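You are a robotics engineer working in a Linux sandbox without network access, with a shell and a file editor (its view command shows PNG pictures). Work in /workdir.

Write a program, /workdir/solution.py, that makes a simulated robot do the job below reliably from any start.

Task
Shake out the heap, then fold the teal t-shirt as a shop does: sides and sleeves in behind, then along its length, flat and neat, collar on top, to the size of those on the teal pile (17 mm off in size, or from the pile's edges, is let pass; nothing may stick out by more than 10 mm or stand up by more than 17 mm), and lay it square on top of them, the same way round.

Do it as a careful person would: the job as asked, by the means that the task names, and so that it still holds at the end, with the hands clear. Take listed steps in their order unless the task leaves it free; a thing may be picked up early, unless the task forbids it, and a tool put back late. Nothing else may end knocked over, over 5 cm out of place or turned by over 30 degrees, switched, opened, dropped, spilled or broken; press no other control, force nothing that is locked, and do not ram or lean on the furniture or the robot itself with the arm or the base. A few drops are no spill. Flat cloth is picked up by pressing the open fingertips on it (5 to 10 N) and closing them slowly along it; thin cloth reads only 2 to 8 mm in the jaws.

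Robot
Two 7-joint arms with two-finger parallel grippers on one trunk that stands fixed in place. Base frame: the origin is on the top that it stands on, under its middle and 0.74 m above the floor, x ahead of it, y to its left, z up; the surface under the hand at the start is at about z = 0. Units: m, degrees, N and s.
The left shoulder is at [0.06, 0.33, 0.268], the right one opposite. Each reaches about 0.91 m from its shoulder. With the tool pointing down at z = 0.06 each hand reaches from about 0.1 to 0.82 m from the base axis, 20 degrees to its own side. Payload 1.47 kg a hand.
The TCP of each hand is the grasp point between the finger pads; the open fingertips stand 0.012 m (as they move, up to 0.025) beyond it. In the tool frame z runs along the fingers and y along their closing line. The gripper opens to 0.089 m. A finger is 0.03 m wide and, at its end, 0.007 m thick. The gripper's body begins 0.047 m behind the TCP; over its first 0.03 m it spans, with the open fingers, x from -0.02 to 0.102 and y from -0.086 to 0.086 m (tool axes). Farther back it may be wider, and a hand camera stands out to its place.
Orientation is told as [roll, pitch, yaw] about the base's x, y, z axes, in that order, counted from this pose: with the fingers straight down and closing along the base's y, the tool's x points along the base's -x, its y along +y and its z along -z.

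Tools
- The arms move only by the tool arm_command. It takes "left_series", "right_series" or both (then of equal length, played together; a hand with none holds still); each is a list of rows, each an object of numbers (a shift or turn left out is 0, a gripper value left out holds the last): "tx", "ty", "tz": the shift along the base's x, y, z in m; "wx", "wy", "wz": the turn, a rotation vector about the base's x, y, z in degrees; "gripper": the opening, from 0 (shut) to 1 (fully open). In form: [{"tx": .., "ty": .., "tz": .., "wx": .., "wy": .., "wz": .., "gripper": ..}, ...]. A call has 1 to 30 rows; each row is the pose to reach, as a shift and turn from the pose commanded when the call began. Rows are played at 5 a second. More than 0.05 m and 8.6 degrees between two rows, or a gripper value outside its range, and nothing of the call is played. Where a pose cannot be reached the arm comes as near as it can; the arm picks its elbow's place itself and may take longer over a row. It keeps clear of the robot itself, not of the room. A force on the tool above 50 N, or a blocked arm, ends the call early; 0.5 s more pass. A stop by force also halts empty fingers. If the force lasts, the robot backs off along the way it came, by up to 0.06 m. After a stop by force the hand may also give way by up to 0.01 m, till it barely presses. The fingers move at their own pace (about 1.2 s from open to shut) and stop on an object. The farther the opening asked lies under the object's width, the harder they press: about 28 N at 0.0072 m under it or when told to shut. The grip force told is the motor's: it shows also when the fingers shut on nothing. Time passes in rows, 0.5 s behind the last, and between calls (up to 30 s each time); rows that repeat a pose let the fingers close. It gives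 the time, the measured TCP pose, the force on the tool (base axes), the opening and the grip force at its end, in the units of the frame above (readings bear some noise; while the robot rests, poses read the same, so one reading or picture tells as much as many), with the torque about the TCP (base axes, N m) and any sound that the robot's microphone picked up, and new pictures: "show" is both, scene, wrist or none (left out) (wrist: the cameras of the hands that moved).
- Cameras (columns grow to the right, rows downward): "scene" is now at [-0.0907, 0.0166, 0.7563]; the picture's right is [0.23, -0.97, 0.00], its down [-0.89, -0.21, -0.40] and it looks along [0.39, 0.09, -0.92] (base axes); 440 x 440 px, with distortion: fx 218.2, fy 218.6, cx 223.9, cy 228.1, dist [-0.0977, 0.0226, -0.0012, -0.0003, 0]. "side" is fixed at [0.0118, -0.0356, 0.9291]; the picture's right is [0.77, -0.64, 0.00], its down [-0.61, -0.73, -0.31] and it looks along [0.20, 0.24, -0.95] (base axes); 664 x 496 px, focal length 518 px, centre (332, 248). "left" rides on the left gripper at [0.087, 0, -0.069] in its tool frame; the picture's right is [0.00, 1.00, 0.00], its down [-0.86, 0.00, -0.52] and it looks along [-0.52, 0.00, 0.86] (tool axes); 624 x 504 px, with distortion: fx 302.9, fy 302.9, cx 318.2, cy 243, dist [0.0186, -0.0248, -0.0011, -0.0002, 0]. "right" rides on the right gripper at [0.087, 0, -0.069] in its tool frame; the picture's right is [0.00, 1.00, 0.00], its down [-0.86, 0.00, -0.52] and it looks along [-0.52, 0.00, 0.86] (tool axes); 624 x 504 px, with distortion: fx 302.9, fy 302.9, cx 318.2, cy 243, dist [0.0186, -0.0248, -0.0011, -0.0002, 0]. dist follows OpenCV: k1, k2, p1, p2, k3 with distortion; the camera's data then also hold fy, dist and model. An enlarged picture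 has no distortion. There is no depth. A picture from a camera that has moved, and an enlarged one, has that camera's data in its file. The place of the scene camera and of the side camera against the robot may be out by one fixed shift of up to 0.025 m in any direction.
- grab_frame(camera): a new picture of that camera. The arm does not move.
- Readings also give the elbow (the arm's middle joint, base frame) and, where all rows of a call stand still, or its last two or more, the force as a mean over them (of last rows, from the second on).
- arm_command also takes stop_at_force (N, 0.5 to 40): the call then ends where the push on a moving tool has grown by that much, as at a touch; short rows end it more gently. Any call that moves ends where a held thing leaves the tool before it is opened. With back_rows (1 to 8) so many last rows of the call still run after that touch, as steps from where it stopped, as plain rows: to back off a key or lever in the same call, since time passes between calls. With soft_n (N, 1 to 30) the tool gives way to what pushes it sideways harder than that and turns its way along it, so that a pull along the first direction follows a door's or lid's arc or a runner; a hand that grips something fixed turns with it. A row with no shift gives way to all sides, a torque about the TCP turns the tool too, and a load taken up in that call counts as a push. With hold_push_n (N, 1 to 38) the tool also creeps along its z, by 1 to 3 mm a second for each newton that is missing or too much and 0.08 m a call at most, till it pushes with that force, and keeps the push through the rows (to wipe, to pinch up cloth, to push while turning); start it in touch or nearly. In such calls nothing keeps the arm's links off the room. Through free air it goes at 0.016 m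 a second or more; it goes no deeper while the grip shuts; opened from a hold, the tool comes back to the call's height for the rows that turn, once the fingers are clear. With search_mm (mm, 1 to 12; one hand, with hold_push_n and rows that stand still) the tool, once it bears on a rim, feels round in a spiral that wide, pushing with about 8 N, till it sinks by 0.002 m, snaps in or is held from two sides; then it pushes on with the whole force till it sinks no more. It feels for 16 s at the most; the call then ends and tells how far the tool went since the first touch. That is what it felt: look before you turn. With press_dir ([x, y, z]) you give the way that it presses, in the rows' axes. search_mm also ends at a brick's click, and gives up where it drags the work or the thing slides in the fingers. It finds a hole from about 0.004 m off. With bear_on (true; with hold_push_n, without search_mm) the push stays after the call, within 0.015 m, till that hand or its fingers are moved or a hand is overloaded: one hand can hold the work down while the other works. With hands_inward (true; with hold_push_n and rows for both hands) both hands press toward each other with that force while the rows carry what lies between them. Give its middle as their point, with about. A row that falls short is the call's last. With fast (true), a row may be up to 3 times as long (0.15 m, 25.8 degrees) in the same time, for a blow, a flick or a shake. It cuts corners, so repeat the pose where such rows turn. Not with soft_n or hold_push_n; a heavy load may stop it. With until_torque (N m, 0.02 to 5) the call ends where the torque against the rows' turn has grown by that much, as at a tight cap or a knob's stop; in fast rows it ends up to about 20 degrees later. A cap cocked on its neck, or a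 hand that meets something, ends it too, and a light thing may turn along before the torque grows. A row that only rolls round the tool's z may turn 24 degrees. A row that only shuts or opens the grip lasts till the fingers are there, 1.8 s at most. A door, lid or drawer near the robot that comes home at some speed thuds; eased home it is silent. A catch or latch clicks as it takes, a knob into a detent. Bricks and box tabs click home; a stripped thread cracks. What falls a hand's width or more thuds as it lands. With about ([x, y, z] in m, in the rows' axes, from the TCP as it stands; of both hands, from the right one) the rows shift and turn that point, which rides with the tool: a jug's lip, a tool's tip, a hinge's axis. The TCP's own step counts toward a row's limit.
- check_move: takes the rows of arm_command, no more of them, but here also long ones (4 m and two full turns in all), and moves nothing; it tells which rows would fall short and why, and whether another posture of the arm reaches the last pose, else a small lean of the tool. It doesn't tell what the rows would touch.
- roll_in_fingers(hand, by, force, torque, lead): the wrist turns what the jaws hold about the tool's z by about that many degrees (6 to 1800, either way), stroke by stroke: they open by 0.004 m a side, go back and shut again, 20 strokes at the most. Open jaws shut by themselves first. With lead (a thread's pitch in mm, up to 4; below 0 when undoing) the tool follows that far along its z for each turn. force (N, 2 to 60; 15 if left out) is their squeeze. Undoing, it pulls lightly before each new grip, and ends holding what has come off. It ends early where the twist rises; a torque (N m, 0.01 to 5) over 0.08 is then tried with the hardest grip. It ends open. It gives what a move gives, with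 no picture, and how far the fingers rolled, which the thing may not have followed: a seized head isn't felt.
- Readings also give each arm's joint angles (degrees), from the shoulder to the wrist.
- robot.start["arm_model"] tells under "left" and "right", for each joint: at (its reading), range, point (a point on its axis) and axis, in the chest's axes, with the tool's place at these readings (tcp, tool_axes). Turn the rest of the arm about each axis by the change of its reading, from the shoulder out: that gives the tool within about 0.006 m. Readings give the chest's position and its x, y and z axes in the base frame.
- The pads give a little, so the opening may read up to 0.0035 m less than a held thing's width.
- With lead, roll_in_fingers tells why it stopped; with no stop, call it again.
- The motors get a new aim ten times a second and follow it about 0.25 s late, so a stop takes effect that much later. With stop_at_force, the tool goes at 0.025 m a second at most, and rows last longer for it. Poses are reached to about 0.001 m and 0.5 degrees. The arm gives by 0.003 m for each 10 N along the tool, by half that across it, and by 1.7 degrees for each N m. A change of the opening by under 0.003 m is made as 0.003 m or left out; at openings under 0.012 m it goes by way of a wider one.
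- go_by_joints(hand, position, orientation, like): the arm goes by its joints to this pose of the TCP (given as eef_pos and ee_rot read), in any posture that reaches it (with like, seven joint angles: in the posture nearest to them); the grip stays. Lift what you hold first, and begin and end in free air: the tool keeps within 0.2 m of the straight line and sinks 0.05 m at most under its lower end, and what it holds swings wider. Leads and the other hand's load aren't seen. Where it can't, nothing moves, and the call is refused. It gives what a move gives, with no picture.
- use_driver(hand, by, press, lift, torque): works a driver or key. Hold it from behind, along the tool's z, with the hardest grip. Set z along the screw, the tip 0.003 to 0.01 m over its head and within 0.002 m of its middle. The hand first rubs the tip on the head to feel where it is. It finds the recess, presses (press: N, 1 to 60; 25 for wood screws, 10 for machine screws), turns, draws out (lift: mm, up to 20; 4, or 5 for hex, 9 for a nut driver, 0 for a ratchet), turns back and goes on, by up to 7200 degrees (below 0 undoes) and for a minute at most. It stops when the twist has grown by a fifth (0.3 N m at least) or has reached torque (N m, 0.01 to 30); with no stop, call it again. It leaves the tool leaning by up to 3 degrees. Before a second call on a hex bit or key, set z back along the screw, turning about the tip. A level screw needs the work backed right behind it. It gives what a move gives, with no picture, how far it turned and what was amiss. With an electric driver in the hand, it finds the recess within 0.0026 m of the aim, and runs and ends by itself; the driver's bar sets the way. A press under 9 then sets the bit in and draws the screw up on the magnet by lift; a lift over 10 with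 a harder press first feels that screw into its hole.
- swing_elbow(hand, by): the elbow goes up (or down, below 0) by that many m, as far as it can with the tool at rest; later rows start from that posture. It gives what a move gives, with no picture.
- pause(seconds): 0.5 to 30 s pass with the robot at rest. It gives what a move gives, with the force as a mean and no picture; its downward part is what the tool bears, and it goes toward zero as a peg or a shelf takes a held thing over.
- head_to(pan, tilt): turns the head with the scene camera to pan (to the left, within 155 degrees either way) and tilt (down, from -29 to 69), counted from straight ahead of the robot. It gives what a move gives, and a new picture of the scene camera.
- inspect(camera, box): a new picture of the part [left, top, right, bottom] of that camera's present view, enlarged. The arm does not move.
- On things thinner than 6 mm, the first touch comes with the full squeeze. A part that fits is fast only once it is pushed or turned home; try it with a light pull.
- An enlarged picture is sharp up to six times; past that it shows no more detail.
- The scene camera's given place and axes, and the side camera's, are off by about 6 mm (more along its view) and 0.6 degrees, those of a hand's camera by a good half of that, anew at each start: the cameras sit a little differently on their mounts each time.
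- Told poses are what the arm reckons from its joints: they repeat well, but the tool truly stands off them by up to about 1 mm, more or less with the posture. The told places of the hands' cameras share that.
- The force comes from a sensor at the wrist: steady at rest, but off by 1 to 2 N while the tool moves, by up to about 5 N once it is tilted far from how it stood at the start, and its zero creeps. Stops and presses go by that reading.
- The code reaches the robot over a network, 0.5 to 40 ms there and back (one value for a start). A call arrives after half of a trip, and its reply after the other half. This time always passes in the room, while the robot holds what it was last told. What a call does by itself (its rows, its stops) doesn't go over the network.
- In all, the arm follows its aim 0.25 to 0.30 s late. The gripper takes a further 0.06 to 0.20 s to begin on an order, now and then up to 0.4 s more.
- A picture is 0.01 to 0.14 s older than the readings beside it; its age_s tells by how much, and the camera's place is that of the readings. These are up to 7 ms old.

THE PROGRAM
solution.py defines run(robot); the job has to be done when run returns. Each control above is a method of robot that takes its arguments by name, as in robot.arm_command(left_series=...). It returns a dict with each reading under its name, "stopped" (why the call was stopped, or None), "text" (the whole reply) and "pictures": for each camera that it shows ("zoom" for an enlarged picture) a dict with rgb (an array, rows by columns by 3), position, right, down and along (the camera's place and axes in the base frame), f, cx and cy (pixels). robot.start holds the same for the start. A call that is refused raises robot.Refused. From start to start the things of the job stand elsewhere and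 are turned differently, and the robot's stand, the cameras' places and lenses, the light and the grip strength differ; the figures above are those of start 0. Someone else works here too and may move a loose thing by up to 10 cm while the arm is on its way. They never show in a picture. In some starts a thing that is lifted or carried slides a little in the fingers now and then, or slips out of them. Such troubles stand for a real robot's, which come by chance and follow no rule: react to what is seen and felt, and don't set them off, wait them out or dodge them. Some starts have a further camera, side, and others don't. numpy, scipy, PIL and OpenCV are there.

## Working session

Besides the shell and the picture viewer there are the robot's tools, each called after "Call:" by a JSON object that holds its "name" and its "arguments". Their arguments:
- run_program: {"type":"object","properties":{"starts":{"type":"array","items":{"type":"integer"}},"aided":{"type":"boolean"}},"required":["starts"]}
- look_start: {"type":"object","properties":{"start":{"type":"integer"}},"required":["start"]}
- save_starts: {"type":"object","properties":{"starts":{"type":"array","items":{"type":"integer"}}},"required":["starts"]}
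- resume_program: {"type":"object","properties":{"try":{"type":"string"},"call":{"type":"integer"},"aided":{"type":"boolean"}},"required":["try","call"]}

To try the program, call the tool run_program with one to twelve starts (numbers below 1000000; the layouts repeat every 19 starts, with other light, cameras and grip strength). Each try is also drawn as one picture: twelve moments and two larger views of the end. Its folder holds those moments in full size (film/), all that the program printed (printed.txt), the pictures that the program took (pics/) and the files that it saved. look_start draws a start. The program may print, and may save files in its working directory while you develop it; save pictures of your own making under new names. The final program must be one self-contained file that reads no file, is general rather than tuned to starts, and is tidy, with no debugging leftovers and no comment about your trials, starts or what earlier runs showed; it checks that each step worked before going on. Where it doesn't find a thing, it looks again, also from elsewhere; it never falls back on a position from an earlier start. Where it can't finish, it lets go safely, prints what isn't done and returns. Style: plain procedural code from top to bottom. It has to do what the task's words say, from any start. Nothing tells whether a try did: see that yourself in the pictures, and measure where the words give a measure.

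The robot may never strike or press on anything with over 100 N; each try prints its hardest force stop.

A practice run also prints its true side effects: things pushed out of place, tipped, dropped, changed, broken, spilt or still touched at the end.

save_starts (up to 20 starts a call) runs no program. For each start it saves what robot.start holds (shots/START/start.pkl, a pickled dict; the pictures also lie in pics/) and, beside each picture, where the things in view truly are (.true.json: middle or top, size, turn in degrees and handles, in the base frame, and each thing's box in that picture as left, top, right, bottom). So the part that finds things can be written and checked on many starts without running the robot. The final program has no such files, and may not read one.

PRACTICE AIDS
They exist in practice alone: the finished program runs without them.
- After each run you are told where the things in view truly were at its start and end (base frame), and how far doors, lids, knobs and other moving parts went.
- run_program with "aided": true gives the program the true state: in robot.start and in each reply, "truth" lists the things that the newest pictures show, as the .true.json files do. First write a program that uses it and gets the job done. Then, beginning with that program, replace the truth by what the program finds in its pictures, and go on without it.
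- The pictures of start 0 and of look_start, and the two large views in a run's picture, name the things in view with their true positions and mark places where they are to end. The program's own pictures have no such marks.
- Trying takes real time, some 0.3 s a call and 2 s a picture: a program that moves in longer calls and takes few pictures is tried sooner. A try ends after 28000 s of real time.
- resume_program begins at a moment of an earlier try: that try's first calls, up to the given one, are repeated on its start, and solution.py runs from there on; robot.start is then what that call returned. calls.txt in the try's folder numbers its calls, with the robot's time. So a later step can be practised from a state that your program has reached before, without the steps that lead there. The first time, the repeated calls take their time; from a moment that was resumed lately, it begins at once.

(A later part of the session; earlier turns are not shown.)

View /tmp/a.png

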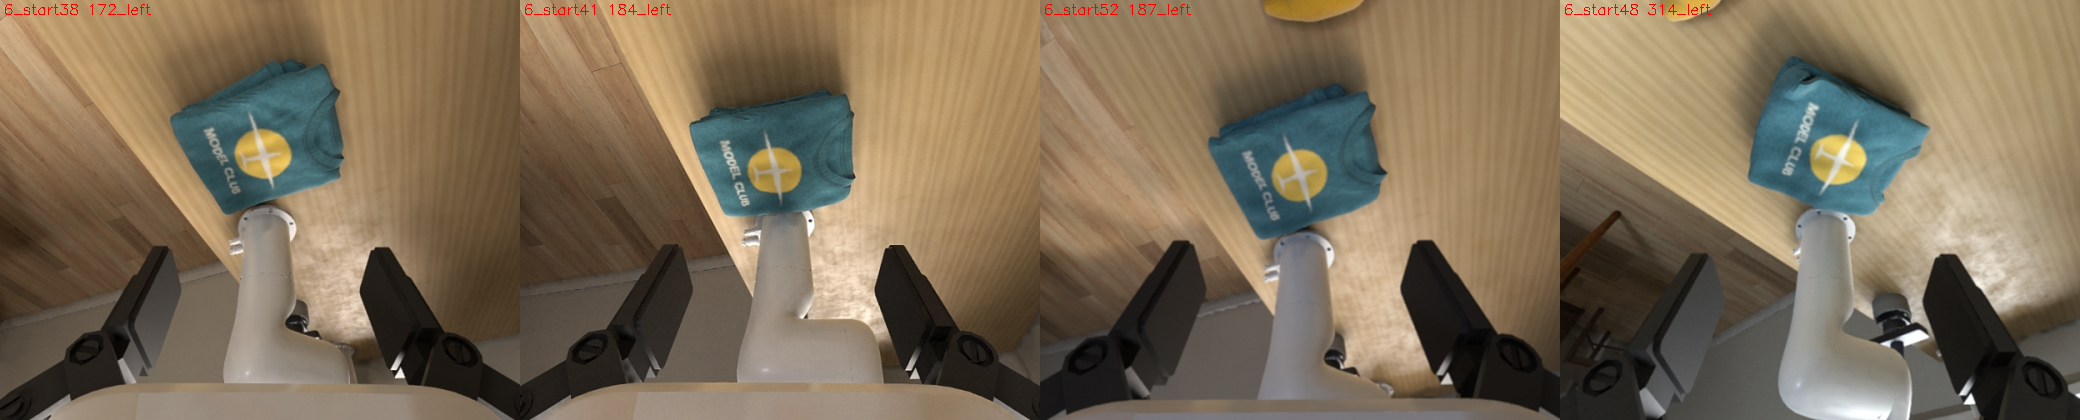

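View /workdir/runs/036_start38/film.png

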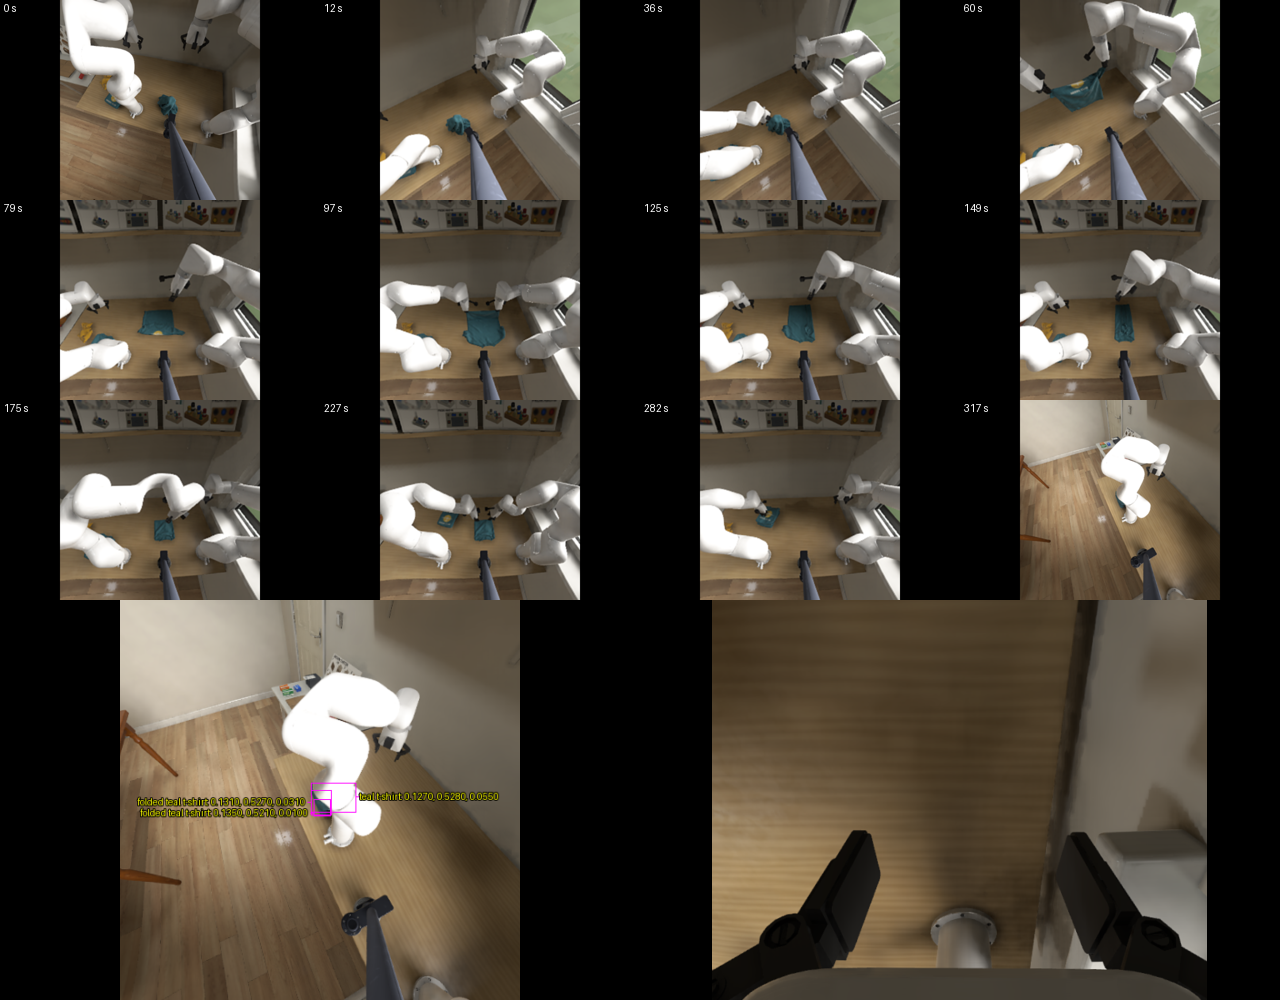

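```bash
cd /workdir; wc src/*; cat mk.sh
```

```text
   204   1302   8713 src/a_body.py
   374   2491  18335 src/b_motion.py
   235   1585  11333 src/c_see.py
   935   7112  51013 src/d_job.py
    10     39    497 src/t.py
    38    397   3602 src/t_back.py
    60    389   2807 src/t_flap.py
    38    251   2166 src/t_ik.py
    63    362   2651 src/t_push.py
    36    169   2029 src/t_push2.py
   108    537   4368 src/x_debug.py
   229   2069  12906 src/x_first.py
    65    370   2330 src/x_see.py
  2395  17073 122750 total
cat src/a_body.py src/b_motion.py src/c_see.py src/d_job.py src/x_debug.py src/${1:-t}.py > solution.py
```

```bash
cd /workdir; cat src/a_body.py src/b_motion.py
```

```text
import itertools

import cv2
import numpy as np
from scipy.spatial.transform import Rotation as Rot

HANDS = ('left', 'right')
OTHER = {'left': 'right', 'right': 'left'}
BASE = {'left': np.array([0.06, 0.33]), 'right': np.array([0.06, -0.33])}
SHOULDER_Z = 0.268
DOWN = np.diag([-1.0, 1.0, -1.0])
FULL = 0.089
SHELF_Z, SHELF_DEPTH = 0.70, 0.24       # room left along the wall behind the table for what hangs on it
S = {}


# ---------------------------------------------------------------- geometry
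# A "stance" of a hand is [x, y, z, cam, tilt_x, tilt_y]: the lowest edge of the shut fingertips, the
# direction of its camera side and the way and angle that its fingertips lean (degrees).

def unit(a):
    return np.stack([np.cos(np.radians(a)), np.sin(np.radians(a))], -1)


def angle(v):
    v = np.asarray(v)
    return np.degrees(np.arctan2(v[..., 1], v[..., 0]))


def wrap(a):
    return (a + 180.0) % 360.0 - 180.0


def norm(v):
    return np.linalg.norm(v, axis=-1)


def normed(v):
    return v / np.maximum(norm(v), 1e-9)[..., None]


def left_of(v):
    return np.stack([-v[..., 1], v[..., 0]], -1)


def dot(a, b):
    return np.sum(a * b, -1)


def middle(o):
    return (o.max(0) + o.min(0)) / 2


def ring(centre, radius):
    return centre + radius * unit(np.arange(0.0, 360.0, 30.0))


def stance(h, xy, z, cam=None, tilt=(0.0, 0.0)):
    az = angle(np.asarray(xy)[:2] - BASE[h])
    return np.array([xy[0], xy[1], z, az if cam is None else az + wrap(cam - az), tilt[0], tilt[1]])


def raised(V, dz):
    return V + np.array([0, 0, dz, 0, 0, 0])


def tip_offset(R):
    edge = np.clip(6 * R[..., 2, :2], -1, 1) * [0.015, 0.007]
    return 0.0245 * R[..., 2] - edge[..., :1] * R[..., 0] - edge[..., 1:] * R[..., 1]


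def tool_pose(V):
    """TCP place and tool axes of stances."""
    V = np.asarray(V, float)
    flat = V.reshape(-1, 6)
    zero = np.zeros(len(flat))
    swing = Rot.from_rotvec(np.stack([flat[:, 5], -flat[:, 4], zero], 1), degrees=True)
    twist = Rot.from_rotvec(np.stack([zero, zero, flat[:, 3] + 180], 1), degrees=True)
    R = ((swing * twist).as_matrix() @ DOWN).reshape(V.shape[:-1] + (3, 3))
    return V[..., :3] - tip_offset(R), R


def stance_of(h, p, R):
    tilt = normed(R[:2, 2]) * np.degrees(np.arccos(np.clip(-R[2, 2], -1, 1)))
    swing = Rot.from_rotvec([tilt[1], -tilt[0], 0], degrees=True).as_matrix()
    tips = p + tip_offset(R)
    return stance(h, tips, tips[2], angle((swing.T @ R)[:, 0]), tilt)


# ---------------------------------------------------------------- room for the arms
HAND_BALLS = np.array([[0, 0, 0], [0, 0.035, -0.06], [0, -0.035, -0.06], [0.085, 0, -0.08],
                       [0, 0, -0.11], [0, 0, -0.175], [0, 0, -0.24]])
RADII = np.array([0.02, 0.035, 0.035, 0.032, 0.048, 0.045, 0.05,
                  0.06, 0.05, 0.05, 0.06, 0.08, 0.07, 0.07, 0.09, 0.07, 0.065])


def limbs(h, V):
    """Balls that cover the arm with its elbow on top, and how far (m) its joints stay from their limits."""
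    p, R = tool_pose(V)
    z = R[..., 2]
    shoulder = np.r_[BASE[h], SHOULDER_Z]
    flange = p - 0.247 * z
    fore = normed((flange - shoulder) * [1, 1, 0]) + [0, 0, 0.3]
    for _ in range(6):
        side = normed(fore - dot(fore, z)[..., None] * z)
        wrist = flange - 0.076 * side
        out = normed((wrist - shoulder) * [1, 1, 0])
        W = dot(wrist - shoulder, out) + 1j * (wrist[..., 2] - SHOULDER_Z)
        D = np.abs(W)
        E = 0.2977 * W / D * np.exp(1j * np.arccos(np.clip((D * D - 0.0347) / (0.5954 * D), -1, 1)))
        f = (W - E) / np.abs(W - E) * np.exp(-0.2225j)
        fore = f.real[..., None] * out + f.imag[..., None] * [0, 0, 1]
    arm = np.stack([W, W - 0.09 * f, W - 0.18 * f, W - 0.27 * f, E, 0.68 * E, 0.36 * E, 0 * E, 0 * E - 0.11j, 0 * E - 0.21j], -1)
    arm = shoulder + arm.real[..., None] * out[..., None, :] + arm.imag[..., None] * [0, 0, 1]
    hand = p[..., None, :] + np.einsum('...ij,kj->...ki', R, HAND_BALLS)
    bend = np.degrees(np.arccos(np.clip(dot(fore, z), -1, 1)))
    roll = np.degrees(np.arccos(np.clip(dot(side, R[..., 0]), -1, 1)))
    up = normed([0, 0, 1] - fore[..., 2:] * fore)
    twist = np.degrees(np.arccos(np.clip(-dot(normed(z - dot(z, fore)[..., None] * fore), up), -1, 1)))
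    joints = np.minimum.reduce([0.645 - D, (D - 0.175) / 1.5, (W.real - 0.07) / 2, (bend - 8) / 400, (160 - roll) / 800, (95 - twist) / 600])
    return np.concatenate([hand, arm], -2), joints


def room_around(P):
    """Least room (m) that an arm's balls leave to the walls, the shelf, the mast and the arm itself."""
    gaps = np.hypot(P[..., 0] - np.clip(P[..., 0], -0.08, np.where(P[..., 2] < 0.2, 0.05, 0.0)), P[..., 1]) - 0.035
    for normal, offset, wall in S['edges']:
        if wall:
            a = offset + 0.01 - P[..., :2] @ normal
            shelf = np.hypot(np.maximum(a - SHELF_DEPTH, 0), np.maximum(SHELF_Z - P[..., 2], 0))
            gaps = np.minimum.reduce([gaps, a, shelf if wall == 'back' else a])
    gaps[..., 1:7] = np.minimum(gaps[..., 1:7], P[..., 1:7, 2] + 0.02)
    own = norm(P[..., :7, None, :] - P[..., None, 14:, :]) - RADII[:7, None] - RADII[14:]
    return np.minimum((gaps - RADII)[..., :12].min(-1), own.min((-1, -2)) + 0.015)


def slack(h, V):
    """Least room (m) that stances leave, to the joints' limits and around the arm."""
    P, joints = limbs(h, V)
    return np.minimum(room_around(P), joints)


def apart(L, R):
    """Least distance between the two arms, from their balls."""
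    L, R = L.astype(np.float32), R.astype(np.float32)
    d2 = dot(L, L)[..., :, None] + dot(R, R)[..., None, :] - 2 * L @ np.swapaxes(R, -1, -2)
    return (np.sqrt(np.maximum(d2, 0)) - RADII[:, None] - RADII).min((-1, -2))


ENOUGH = 0.025
HOVER = 0.06
NO_SPINS = (0.0,), (0.0,)
# Leans of a hand about its closing line, at the beginning and the end of a path.
ANY_LEAN = [(a, b) for a in range(-40, 51, 10) for b in range(-40, 51, 10) if abs(a - b) <= 50]
STEADY_LEAN = [(a, a) for a in range(-40, 41, 5)]
SLOW_LEAN = [(a, a + b) for a in range(-40, 41, 5) for b in (0, 15, -15, 30, -30) if abs(a + b) <= 50]


def with_hover(V):
    return np.concatenate([V, raised(V[..., [0, -1], :], HOVER)], -2)


def postures(h, way, keep, spins=(0.0,), leans=ANY_LEAN):
    """The best ways for a hand to follow a path of stances, leaning about its closing line, either side forward, turned by one of the spins."""
    az = angle(way[:, :2] - BASE[h])
    spin, flip, a, b = np.array([(s, f, a, b) for s in spins for f in (0.0, 180.0) for a, b in leans if a == b or len(way) > 1]).T
    V = np.tile(way, (len(spin), 1, 1))
    V[..., 3] += (az[0] + wrap(way[0, 3] + spin + flip - az[0]) - way[0, 3])[:, None]
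    V[..., 4:] += np.linspace(a, b, len(way)).T[..., None] * unit(V[..., 3])
    costs = (np.abs(a) + np.abs(b) + (1 if leans is ANY_LEAN else 4) * np.abs(a - b) + 2 * np.abs(spin)) * 6e-5 + np.abs(V[..., 3] - az).max(1) * 2e-5
    costs += 0.03 * max(norm(way[:, :2] - BASE[h]).max() - 0.45, 0)
    room = np.minimum(slack(h, with_hover(V)).min(1), ENOUGH)
    order = np.argsort(costs - room)
    rank = np.where(flip[order] > 0, np.cumsum(flip[order] > 0), np.cumsum(flip[order] == 0))
    best = order[rank <= keep]
    return V[best], room[best], costs[best]


def share_out(ways, keep=40, spins=NO_SPINS, orders=(HANDS, HANDS[::-1]), leans=ANY_LEAN):
    """Gives one or two paths to the hands. Returns the room that this leaves and each hand's stances, in the paths' order."""
    found = []
    for order in orders:
        sets = {h: postures(h, way, keep, spin, leans) for h, way, spin in zip(order, ways, spins)}
        if len(ways) == 1:
            V, room, cost = sets[order[0]]
            found.append((room[0] - cost[0], room[0], {order[0]: V[0]}))
            continue
        (VL, room_l, cost_l), (VR, room_r, cost_r) = sets['left'], sets['right']
        room = np.minimum(room_l[:, None], room_r)
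        if room.max() > -0.03:
            L, R = limbs('left', with_hover(VL))[0], limbs('right', with_hover(VR))[0]
            room = np.minimum(room, apart(L[:, None], R[None]).min(-1))
        else:
            room = room - 0.2
        score = room - cost_l[:, None] - cost_r
        i, j = np.unravel_index(score.argmax(), score.shape)
        found.append((score[i, j], room[i, j], {h: VL[i] if h == 'left' else VR[j] for h in order}))
    return max(found, key=lambda f: f[0])[1:]


def room_along(legs):
    """Least room that both arms have on straight ways through these legs."""
    ways = {h: np.concatenate([np.linspace(a[h], b[h], 6) for a, b in zip(legs, legs[1:])]) for h in HANDS}
    return min(min(slack(h, ways[h]).min() for h in HANDS), apart(*(limbs(h, ways[h])[0] for h in HANDS)).min())


# ---------------------------------------------------------------- moving
class Halt(Exception):
    """A move or a grasp did not come off; the step may be tried again."""


class Slip(Halt):
    """The cloth left a hand on the way; holds the legs that were still to go."""


class Spoilt(Exception):
    """The shirt does not lie as a step needs it; it has to be shaken out anew."""


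def measured(h):
    r = S['last']
    return np.array(r[h + '_eef_pos']), Rot.from_euler('xyz', r[h + '_ee_rot'], degrees=True).as_matrix() @ DOWN


def take_reading(reply, hands=()):
    """Keeps a reply; the named hands are from now on taken to be aimed where they stand."""
    S['last'] = reply
    for h in hands:
        S['aim'][h] = stance_of(h, *measured(h))
    return reply


def force(h):
    return np.array(S['last'][h + '_wrist_force'])


def opening(h):
    return S['last'][h + '_finger_gap']


def forward(h, q):
    """TCP place, tool axes and the joints' points and axes at these joint angles."""
    model = S['model'][h]
    turns = Rot.from_rotvec(normed(np.array(model['axis'])) * np.subtract(q, model['at'])[:, None], degrees=True).as_matrix()
    R, t, points, axes = np.eye(3), np.array(S['chest']), [], []
    for a, p, turn in zip(model['axis'], model['point'], turns):
        points.append(R @ p + t)
        axes.append(R @ a)
        t, R = t + R @ (p - turn @ p), R @ turn
    return R @ np.array(model['tcp']) + t, R @ np.array(model['tool_axes']).T, np.array(points), np.array(axes)


def joint_step(h, q, p, R, free=slice(None)):
    """The least change of the free joints that takes the tool toward a pose."""
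    t, Q, points, axes = forward(h, q)
    miss = np.r_[p - t, 0.3 * Rot.from_matrix(R @ Q.T).as_rotvec()]
    J = np.r_[np.cross(axes, t - points).T, 0.3 * axes.T][:, free]
    change = np.degrees(J.T @ np.linalg.solve(J @ J.T + 2e-5 * np.eye(6), miss))
    return change * min(1.0, 20.0 / max(np.abs(change).max(), 1e-9))


def upright_posture(h, V):
    """Joint angles for a stance, with the elbow on top."""
    p, R = tool_pose(V)
    sign = -1.0 if h == 'left' else 1.0
    az = angle((p - 0.2 * R[:, 2])[:2] - BASE[h])
    q = np.array([sign * az, 10.0, 0.0, 110.0, 0.0, 60.0, sign * wrap(az - V[3])])
    free = [0, 1, 3, 4, 5, 6]
    for _ in range(40):
        q[free] += joint_step(h, q, p, R, free)
    return wrap(q)


def jump(robot, h, V):
    """Goes by joints to a stance, in the posture with the elbow on top."""
    p, R = tool_pose(V)
    rpy = Rot.from_matrix(R @ DOWN.T).as_euler('xyz', degrees=True)
    reply = take_reading(robot.go_by_joints(hand=h, position=p.tolist(), orientation=rpy.tolist(), like=upright_posture(h, V).tolist()))
    remark(reply)  #dbg
    S['aim'][h] = V
    if reply['stopped']:
        take_reading(reply, [h])
        raise Halt('an arm was stopped')


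def centre_elbow(robot, h):
    """Brings an elbow back on top: by the joints where the hand may sway as much as that takes, else by a swing."""
    V = S['aim'][h]
    sway = max(min(0.25 * V[2], slack(h, V)), 0.003) if opening(h) > 0.012 else 0.004
    for swung in (False, True):
        halfway = (np.array(S['last'][h + '_joint angles']) + upright_posture(h, V)) / 2
        if V[2] > 0.04 and norm(forward(h, halfway)[0] - tool_pose(V)[0]) < sway:
            try:
                return jump(robot, h, V)
            except robot.Refused as why:  #dbg
                log('      refused', why)  #dbg
            except robot.Refused:
                pass
        if not swung:
            take_reading(robot.swing_elbow(hand=h, by=0.15))


def foreseen(h, way):
    """The balls that cover an arm as it follows stances: with the elbow on top, and as it drifts from its present posture."""
    q = np.array(S['last'][h + '_joint angles'])
    way = np.vstack([S['aim'][h], way])
    on_top = limbs(h, way)[0]
    P = on_top.copy()
    for k, V in enumerate(way):
        for pose in zip(*tool_pose(np.linspace(way[max(k - 1, 0)], V, 4)[1:])):
            q += joint_step(h, q, *pose)
        _, _, points, axes = forward(h, q)
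        fore = axes[4] * np.sign(axes[4] @ (points[4] - points[3]))
        P[k, 7:11] = points[4] - np.outer([0, 0.09, 0.18, 0.27], fore)
        P[k, 11:14] = points[1] + np.outer([1, 0.68, 0.36], points[3] - points[1])
    return on_top, P


def mind_elbows(robot, rows):
    """Brings elbows back on top that are about to drift too near to something. Returns how many rows can then be played."""
    count = len(next(iter(rows.values())))
    centred = []
    while True:
        balls = {h: foreseen(h, rows.get(h, np.zeros((0, 6)))) for h in HANDS}
        safe, rooms = {}, []
        for h in HANDS:
            drift = norm(balls[h][0][:, 11] - balls[h][1][:, 11])
            planned, room = (np.minimum(room_around(P), apart(P, balls[OTHER[h]][1])) for P in balls[h])
            S['drift'][h] = drift[0] if h in centred else min(S['drift'][h], drift[0])
            bad = drift > S['drift'][h] + np.where(room < np.minimum(planned - 0.008, 0.02), 0.012, 0.11 if h in rows else 1.0)
            safe[h] = min(int(np.argmax(np.r_[bad[1:], True])), count) if len(bad) > 1 else count
            rooms += [room] * (h in rows)
            if h in centred or safe[h] < 2 and safe[h] < count: log('      elbow', h, S['last']['time'], np.round(drift[:3], 3), np.round(room[:3], 3))  #dbg
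        due = [h for h in HANDS if safe[h] < min(2, count) and h not in centred]
        if not due:
            size = min(max(min(safe.values()), 2), count)
            if min(room[1:size + 1].min() for room in rooms) < 0.002: log('      tight', S['last']['time'], [np.round(room[[0, room[:size + 1].argmin()]], 3) for room in rooms])  #dbg
            if any(room[1:size + 1].min() < min(room[0] - 0.002, -0.018) for room in rooms):
                raise Halt('the way is not free')
            return size
        centre_elbow(robot, due[0])
        centred.append(due[0])


def play(robot, rows, gaps, **options):
    """Plays rows of stances (hand -> array) with their openings (hand -> list)."""
    count, k = len(next(iter(rows.values()))), 0
    while k < count:
        size = 30 if 'fast' in options else mind_elbows(robot, {h: V[k:k + 30] for h, V in rows.items()})
        part = {h: V[k:k + size] for h, V in rows.items()}
        series = {}
        for h, V in part.items():
            p0, R0 = tool_pose(S['aim'][h])
            p, R = tool_pose(V)
            steps = np.c_[p - p0, Rot.from_matrix(R @ R0.T).as_rotvec(degrees=True)]
            series[h + '_series'] = [dict(zip(('tx', 'ty', 'tz', 'wx', 'wy', 'wz'), map(float, s))) for s in steps]
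            for row, gap in zip(series[h + '_series'], gaps[h][k:]):
                if gap is not None:
                    row['gripper'] = min(float(gap) / FULL, 1.0)
        reply = take_reading(robot.arm_command(**series, **options))
        remark(reply)  #dbg
        if reply['stopped'] or 'out of reach' in reply['text']:
            take_reading(reply, rows)
            if 'left the tool' not in str(reply['stopped']):
                raise Halt('an arm was stopped')
            k += int(sum(norm(V[:, :3] - S['aim'][h][:3]) + np.abs(wrap(V[:, 3] - S['aim'][h][3])) / 200 for h, V in part.items()).argmin())
            for h, V in rows.items():
                S['aim'][h][3] = V[k, 3] + wrap(S['aim'][h][3] - V[k, 3])
            raise Slip([dict({h: V[i] for h, V in rows.items()}, gap=next(iter(gaps.values()))[i]) for i in range(k, count)])
        for h, V in part.items():
            S['aim'][h] = np.array(V[-1])
        k += size


def glide(robot, *legs, step=0.045, turn=8.0, **options):
    """Goes through legs (hand -> stance). A leg may also give 'gap', its own 'step' and its least 'rows'."""
    hands = [h for h in HANDS if any(h in leg for leg in legs)]
    now = {h: S['aim'][h] for h in hands}
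    rows, gaps = {h: [] for h in hands}, {h: [] for h in hands}
    for leg in legs:
        count = leg.get('rows', 1)
        for h in hands:
            p, R = tool_pose(np.linspace(now[h], leg.get(h, now[h]), 5))
            turned = np.degrees(Rot.from_matrix(R[1:] @ np.swapaxes(R[:-1], 1, 2)).magnitude())
            count = max(count, 4 * norm(np.diff(p, axis=0)).max() / leg.get('step', step), 4 * turned.max() / turn)
        count = int(np.ceil(count))
        for h in hands:
            rows[h] += list(np.linspace(now[h], leg.get(h, now[h]), count + 1)[1:])
            gaps[h] += [leg.get('gap') if h in leg else None] * count
            now[h] = rows[h][-1]
    play(robot, {h: np.array(V) for h, V in rows.items()}, gaps, **options)


def past_slips(robot, *legs, **options):
    """Goes through legs, and goes on where the robot stops because cloth left a hand."""
    while legs:
        try:
            legs = glide(robot, *legs, **options)
        except Slip as slip:
            legs = slip.args[0][1:]


def grip(robot, hands, gap):
    take_reading(robot.arm_command(**{h + '_series': [{'gripper': gap / FULL}] for h in hands}))


def round_base(h, A, B, f):
    """Stances between two others, on a curve round the arm's base."""
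    ends = []
    for V in (A, B):
        az, out = angle(V[:2] - BASE[h]), normed(V[:2] - BASE[h])
        ends.append([norm(V[:2] - BASE[h]), az, V[2], wrap(V[3] - az), V[4:] @ out, V[4:] @ left_of(out)])
    r, az, z, cam, ahead, aside = (np.array(ends[0]) + np.outer(f, np.subtract(ends[1], ends[0]))).T
    out = unit(az)
    V = np.c_[BASE[h] + r[:, None] * out, z, az + cam, ahead[:, None] * out + aside[:, None] * left_of(out)]
    V[:, 3] += A[3] - (ends[0][1] + ends[0][3])
    return V


def resting(h):
    out = unit(30.0 if h == 'left' else -3.0)
    return stance(h, BASE[h] + 0.36 * out, 0.2, tilt=5 * out)


def slack_alone(h, V):
    """Least room (m) that stances leave while the other arm rests."""
    P, joints = limbs(h, V)
    return np.minimum.reduce([room_around(P), joints, apart(P, limbs(OTHER[h], resting(OTHER[h]))[0])])


def travel(robot, goals, gap=None):
    """Takes empty hands through free air to stances. The other hand, unless it is shut, makes way if it has to."""
    start = dict(S['aim'])
    goals = {h: V for h, V in goals.items() if np.abs(V - start[h]).max() > 1e-6} or goals
    f = np.linspace(0, 1, 7)[1:]
    rest = {h: resting(h) for h in HANDS}
    plans = []
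    for aside in ({}, rest) if len(goals) == 1 else ({},):
        end = {**start, **aside, **goals}
        lifted = {h: raised(V, max(HOVER - V[2], 0)) if end[h] is not V else V for h, V in start.items()}
        plans.append([lifted, end])
        for h in HANDS:
            o = OTHER[h]
            plans.append([lifted, {h: end[h], o: lifted[o]}, end])
            plans.append([lifted, {h: rest[h], o: end[o]}, end])
            plans.append([lifted, {h: rest[h], o: lifted[o]}, {h: rest[h], o: end[o]}, end])
    shut = [h for h in HANDS if h not in goals and opening(h) < 0.012]
    best = None
    for plan in [plan for plan in plans if all(leg[h] is start[h] for leg in plan for h in shut)]:
        ways = {h: np.concatenate([round_base(h, a[h], b[h], f) for a, b in zip(plan, plan[1:])]) for h in HANDS}
        between = apart(*(limbs(h, ways[h])[0] for h in HANDS))
        room = np.minimum.reduce([slack(h, ways[h]) for h in HANDS] + [between])
        length = np.maximum(*(norm(np.diff(ways[h][:, :3], axis=0)) for h in HANDS)).sum()
        score = min(room.min(), ENOUGH) + 0.3 * min(room[-1], ENOUGH) + 0.1 * min(between[1:-2].min(), 0.08) - 0.005 * length - 0.001 * len(plan)
        if best is None or score > best[0]:
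            best = score, plan, ways, room.min()
    _, plan, ways, room = best
    if room < 0.005: log('   travel room', round(room, 3), len(plan))  #dbg
    if room < min(room_along([start, start]), 0.0) - 0.01:
        raise Halt('there is no free way')
    moving = [h for h in HANDS if np.abs(ways[h] - start[h]).max() > 1e-6] or list(goals)
    marks = {h: np.vstack([plan[0][h], ways[h]])[::2] for h in moving}
    for h in moving:
        marks[h][:, 3] = np.unwrap(marks[h][:, 3], period=360)
    legs = [dict({h: marks[h][i] for h in moving}, gap=gap if i else None) for i in range(len(marks[moving[0]]))]
    glide(robot, *legs[all(plan[0][h][2] == start[h][2] for h in moving):], step=0.049, turn=8.4)
    for h in moving:
        V = S['aim'][h]
        S['aim'][h] = stance(h, V, V[2], V[3], V[4:])


def through(marks, spacing=0.04):
    """Places along the straight lines through some marks."""
    marks = np.array(marks, float)
    return np.vstack([marks[0]] + [np.linspace(a, b, int(norm(b - a) / spacing) + 2)[1:] for a, b in zip(marks, marks[1:])])


def free_way(h, points, cam=None):
    """Stances at these places that lean toward or away from the arm's base as little and as evenly as leaves it room."""
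    leans = np.arange(-40, 71, 2.0)
    V = np.array([[stance(h, p, p[2], cam)] * len(leans) for p in points])
    V[..., 4:] = leans[:, None] * normed(V[..., :2] - BASE[h])
    wrist = norm(limbs(h, V)[0][..., 7, :2] - BASE[h])
    costs = np.abs(leans) * 2e-4 + 2 * np.maximum(ENOUGH - slack(h, V), 0) + 0.6 * np.maximum(0.15 - wrist, 0)
    change = 3e-4 * np.maximum(np.abs(leans[:, None] - leans) - 6, 0) ** 2
    for k in range(1, len(V)):
        costs[k] += (costs[k - 1] + change).min(1)
    best = [costs[-1].argmin()]
    for k in range(len(V) - 2, -1, -1):
        best.insert(0, (costs[k] + change[best[0]]).argmin())
    return V[np.arange(len(V)), best]


CAMERA = np.array([0.087, 0, -0.069])
CAMERA_AXES = np.array([[0, 1, 0], [-0.856, 0, -0.517], [-0.517, 0, 0.856]])


def clear_of_fingers(u, v):
    """How far directions in a hand camera's view lie from its open fingers and from the picture's borders."""
    u = np.abs(u)
    past = np.maximum.reduce([0.13 - v, np.minimum(0.68 - v, 0.32 - u), 0.7 * (u - 0.42 - v)])
    return np.minimum.reduce([past, 1.0 - u, v + 0.78])


def viewpoint(points, height, hands=HANDS, sway=0.0):
    """A hand and a stance from which its camera, at a height, has a free view of these places, also when shifted sideways by sway."""
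    hull = cv2.convexHull(points.astype(np.float32))[:, 0]
    hull = np.linspace(hull, np.roll(hull, 1, 0), 4)[1:].transpose(1, 0, 2).reshape(-1, 2)[::len(hull) // 12 + 1]
    target, half = middle(points), np.ptp(points, axis=0).mean() / 2
    lean, turn, aim = np.array(list(itertools.product(np.arange(-12.0, 46.0, 6.0), np.arange(-120.0, 121.0, 15.0), (-28, -23, -18, -13)))).T
    options = []
    for h in hands:
        cam = angle(target - BASE[h]) + turn
        ahead = np.tan(np.radians(lean + aim))
        V = np.c_[np.zeros((len(lean), 3)), cam, lean[:, None] * unit(cam)]
        p, R = tool_pose(V)
        eye = np.c_[target - (ahead * height)[:, None] * unit(cam), np.full(len(lean), height)]
        V[:, :3] = eye - R @ CAMERA - p
        rays = (np.c_[hull, np.zeros(len(hull))] - eye[:, None]) @ R @ CAMERA_AXES.T
        framed = clear_of_fingers(rays[..., 0] / rays[..., 2], rays[..., 1] / rays[..., 2]).min(1)
        balls = limbs(h, V)[0]
        down = np.clip(1 - balls[:, 12:, 2:] / height, 0, 1)
        sight = norm(balls[:, 12:, :2] - eye[:, None, :2] - down * (target - eye[:, None, :2])) - RADII[12:] - down[..., 0] * half
        other = limbs(OTHER[h], resting(OTHER[h]) if len(hands) == 2 else S['aim'][OTHER[h]])[0]
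        room = np.minimum.reduce([slack(h, V), norm(balls[:, 7, :2] - BASE[h]) - 0.13 - sway, apart(balls, other) - 0.01]) - 0.5 * sway
        effort = np.maximum(norm(V[:, :3] - S['aim'][h][:3]) / 0.25, np.abs(wrap(S['aim'][h][3] - angle(S['aim'][h][:2] - BASE[h])) - turn) / 42)
        score = (np.minimum(room, ENOUGH) + 0.3 * np.minimum(sight.min(1), 0) + 0.3 * np.minimum(framed - 0.05, 0)
                 - 0.02 * np.abs(ahead) - 3e-5 * np.abs(turn) - 0.002 * effort)
        options.append((score.max(), h, V[score.argmax()]))
    _, h, V = max(options, key=lambda option: option[0])
    return h, stance(h, V, V[2], V[3], V[4:])


# ---------------------------------------------------------------- taking and letting go of cloth
def press(robot, spots, push, tolerance=1.7):
    """Comes down from above on stances and corrects their height till each hand bears with this force."""
    zero = {h: force(h)[2] for h in spots}
    aim = dict(spots)
    glide(robot, {h: raised(V, 0.014) for h, V in aim.items()}, dict(aim, rows=2))
    for _ in range(4):
        felt = {h: force(h)[2] - zero[h] for h in spots}
        log('   press', {h[0]: (round(float(felt[h]), 1), round(float(aim[h][2]), 4)) for h in spots})  #dbg
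        if all(abs(f - push) < tolerance for f in felt.values()):
            break
        aim = {h: raised(aim[h], np.clip((f - push) * 0.00055, -0.004, 0.006) - (0.001 if f < 0.7 else 0)) for h, f in felt.items()}
        glide(robot, dict(aim, rows=2))


def pinch(robot, spots, inward, gap, push=7.0, least=0.0014):
    """Presses the open fingertips on the cloth at stances and shuts them; a hand that misses tries farther inward."""
    travel(robot, {h: raised(V, HOVER) for h, V in spots.items()}, gap)
    S['seen'] = None
    for _ in range(3):
        press(robot, spots, push)
        grip(robot, spots, 0.0)
        tell('pinched', list(spots))  #dbg
        spots = {h: V + np.r_[0.004 * inward[h], 0, 0, 0, 0] for h, V in spots.items() if opening(h) < least}
        if not spots:
            return
        gap, push = gap + 0.008, push + 1.0
        glide(robot, dict({h: raised(S['aim'][h], 0.006) for h in spots}, gap=0.012, rows=2),
              dict({h: raised(V, 0.03) for h, V in spots.items()}, gap=gap, rows=3))
    raise Halt('the fingers did not get hold of the cloth')


def let_go(robot):
    """Sets down what the hands hold, opens them and takes them to rest."""
    for attempt in range(4):
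        try:
            take_reading(S['last'], HANDS)
            low = {h: raised(V, 0.09 - V[2]) for h, V in S['aim'].items() if V[2] > 0.12 and 0.001 < opening(h) < 0.012}
            if low and attempt == 0:
                past_slips(robot, low)
            grip(robot, HANDS, 0.04)
            past_slips(robot, {h: raised(V, np.clip(0.12 - V[2], 0.004, 0.07)) for h, V in S['aim'].items()})
            return travel(robot, {h: resting(h) for h in HANDS}, FULL)
        except (Halt, robot.Refused):
            pass
```

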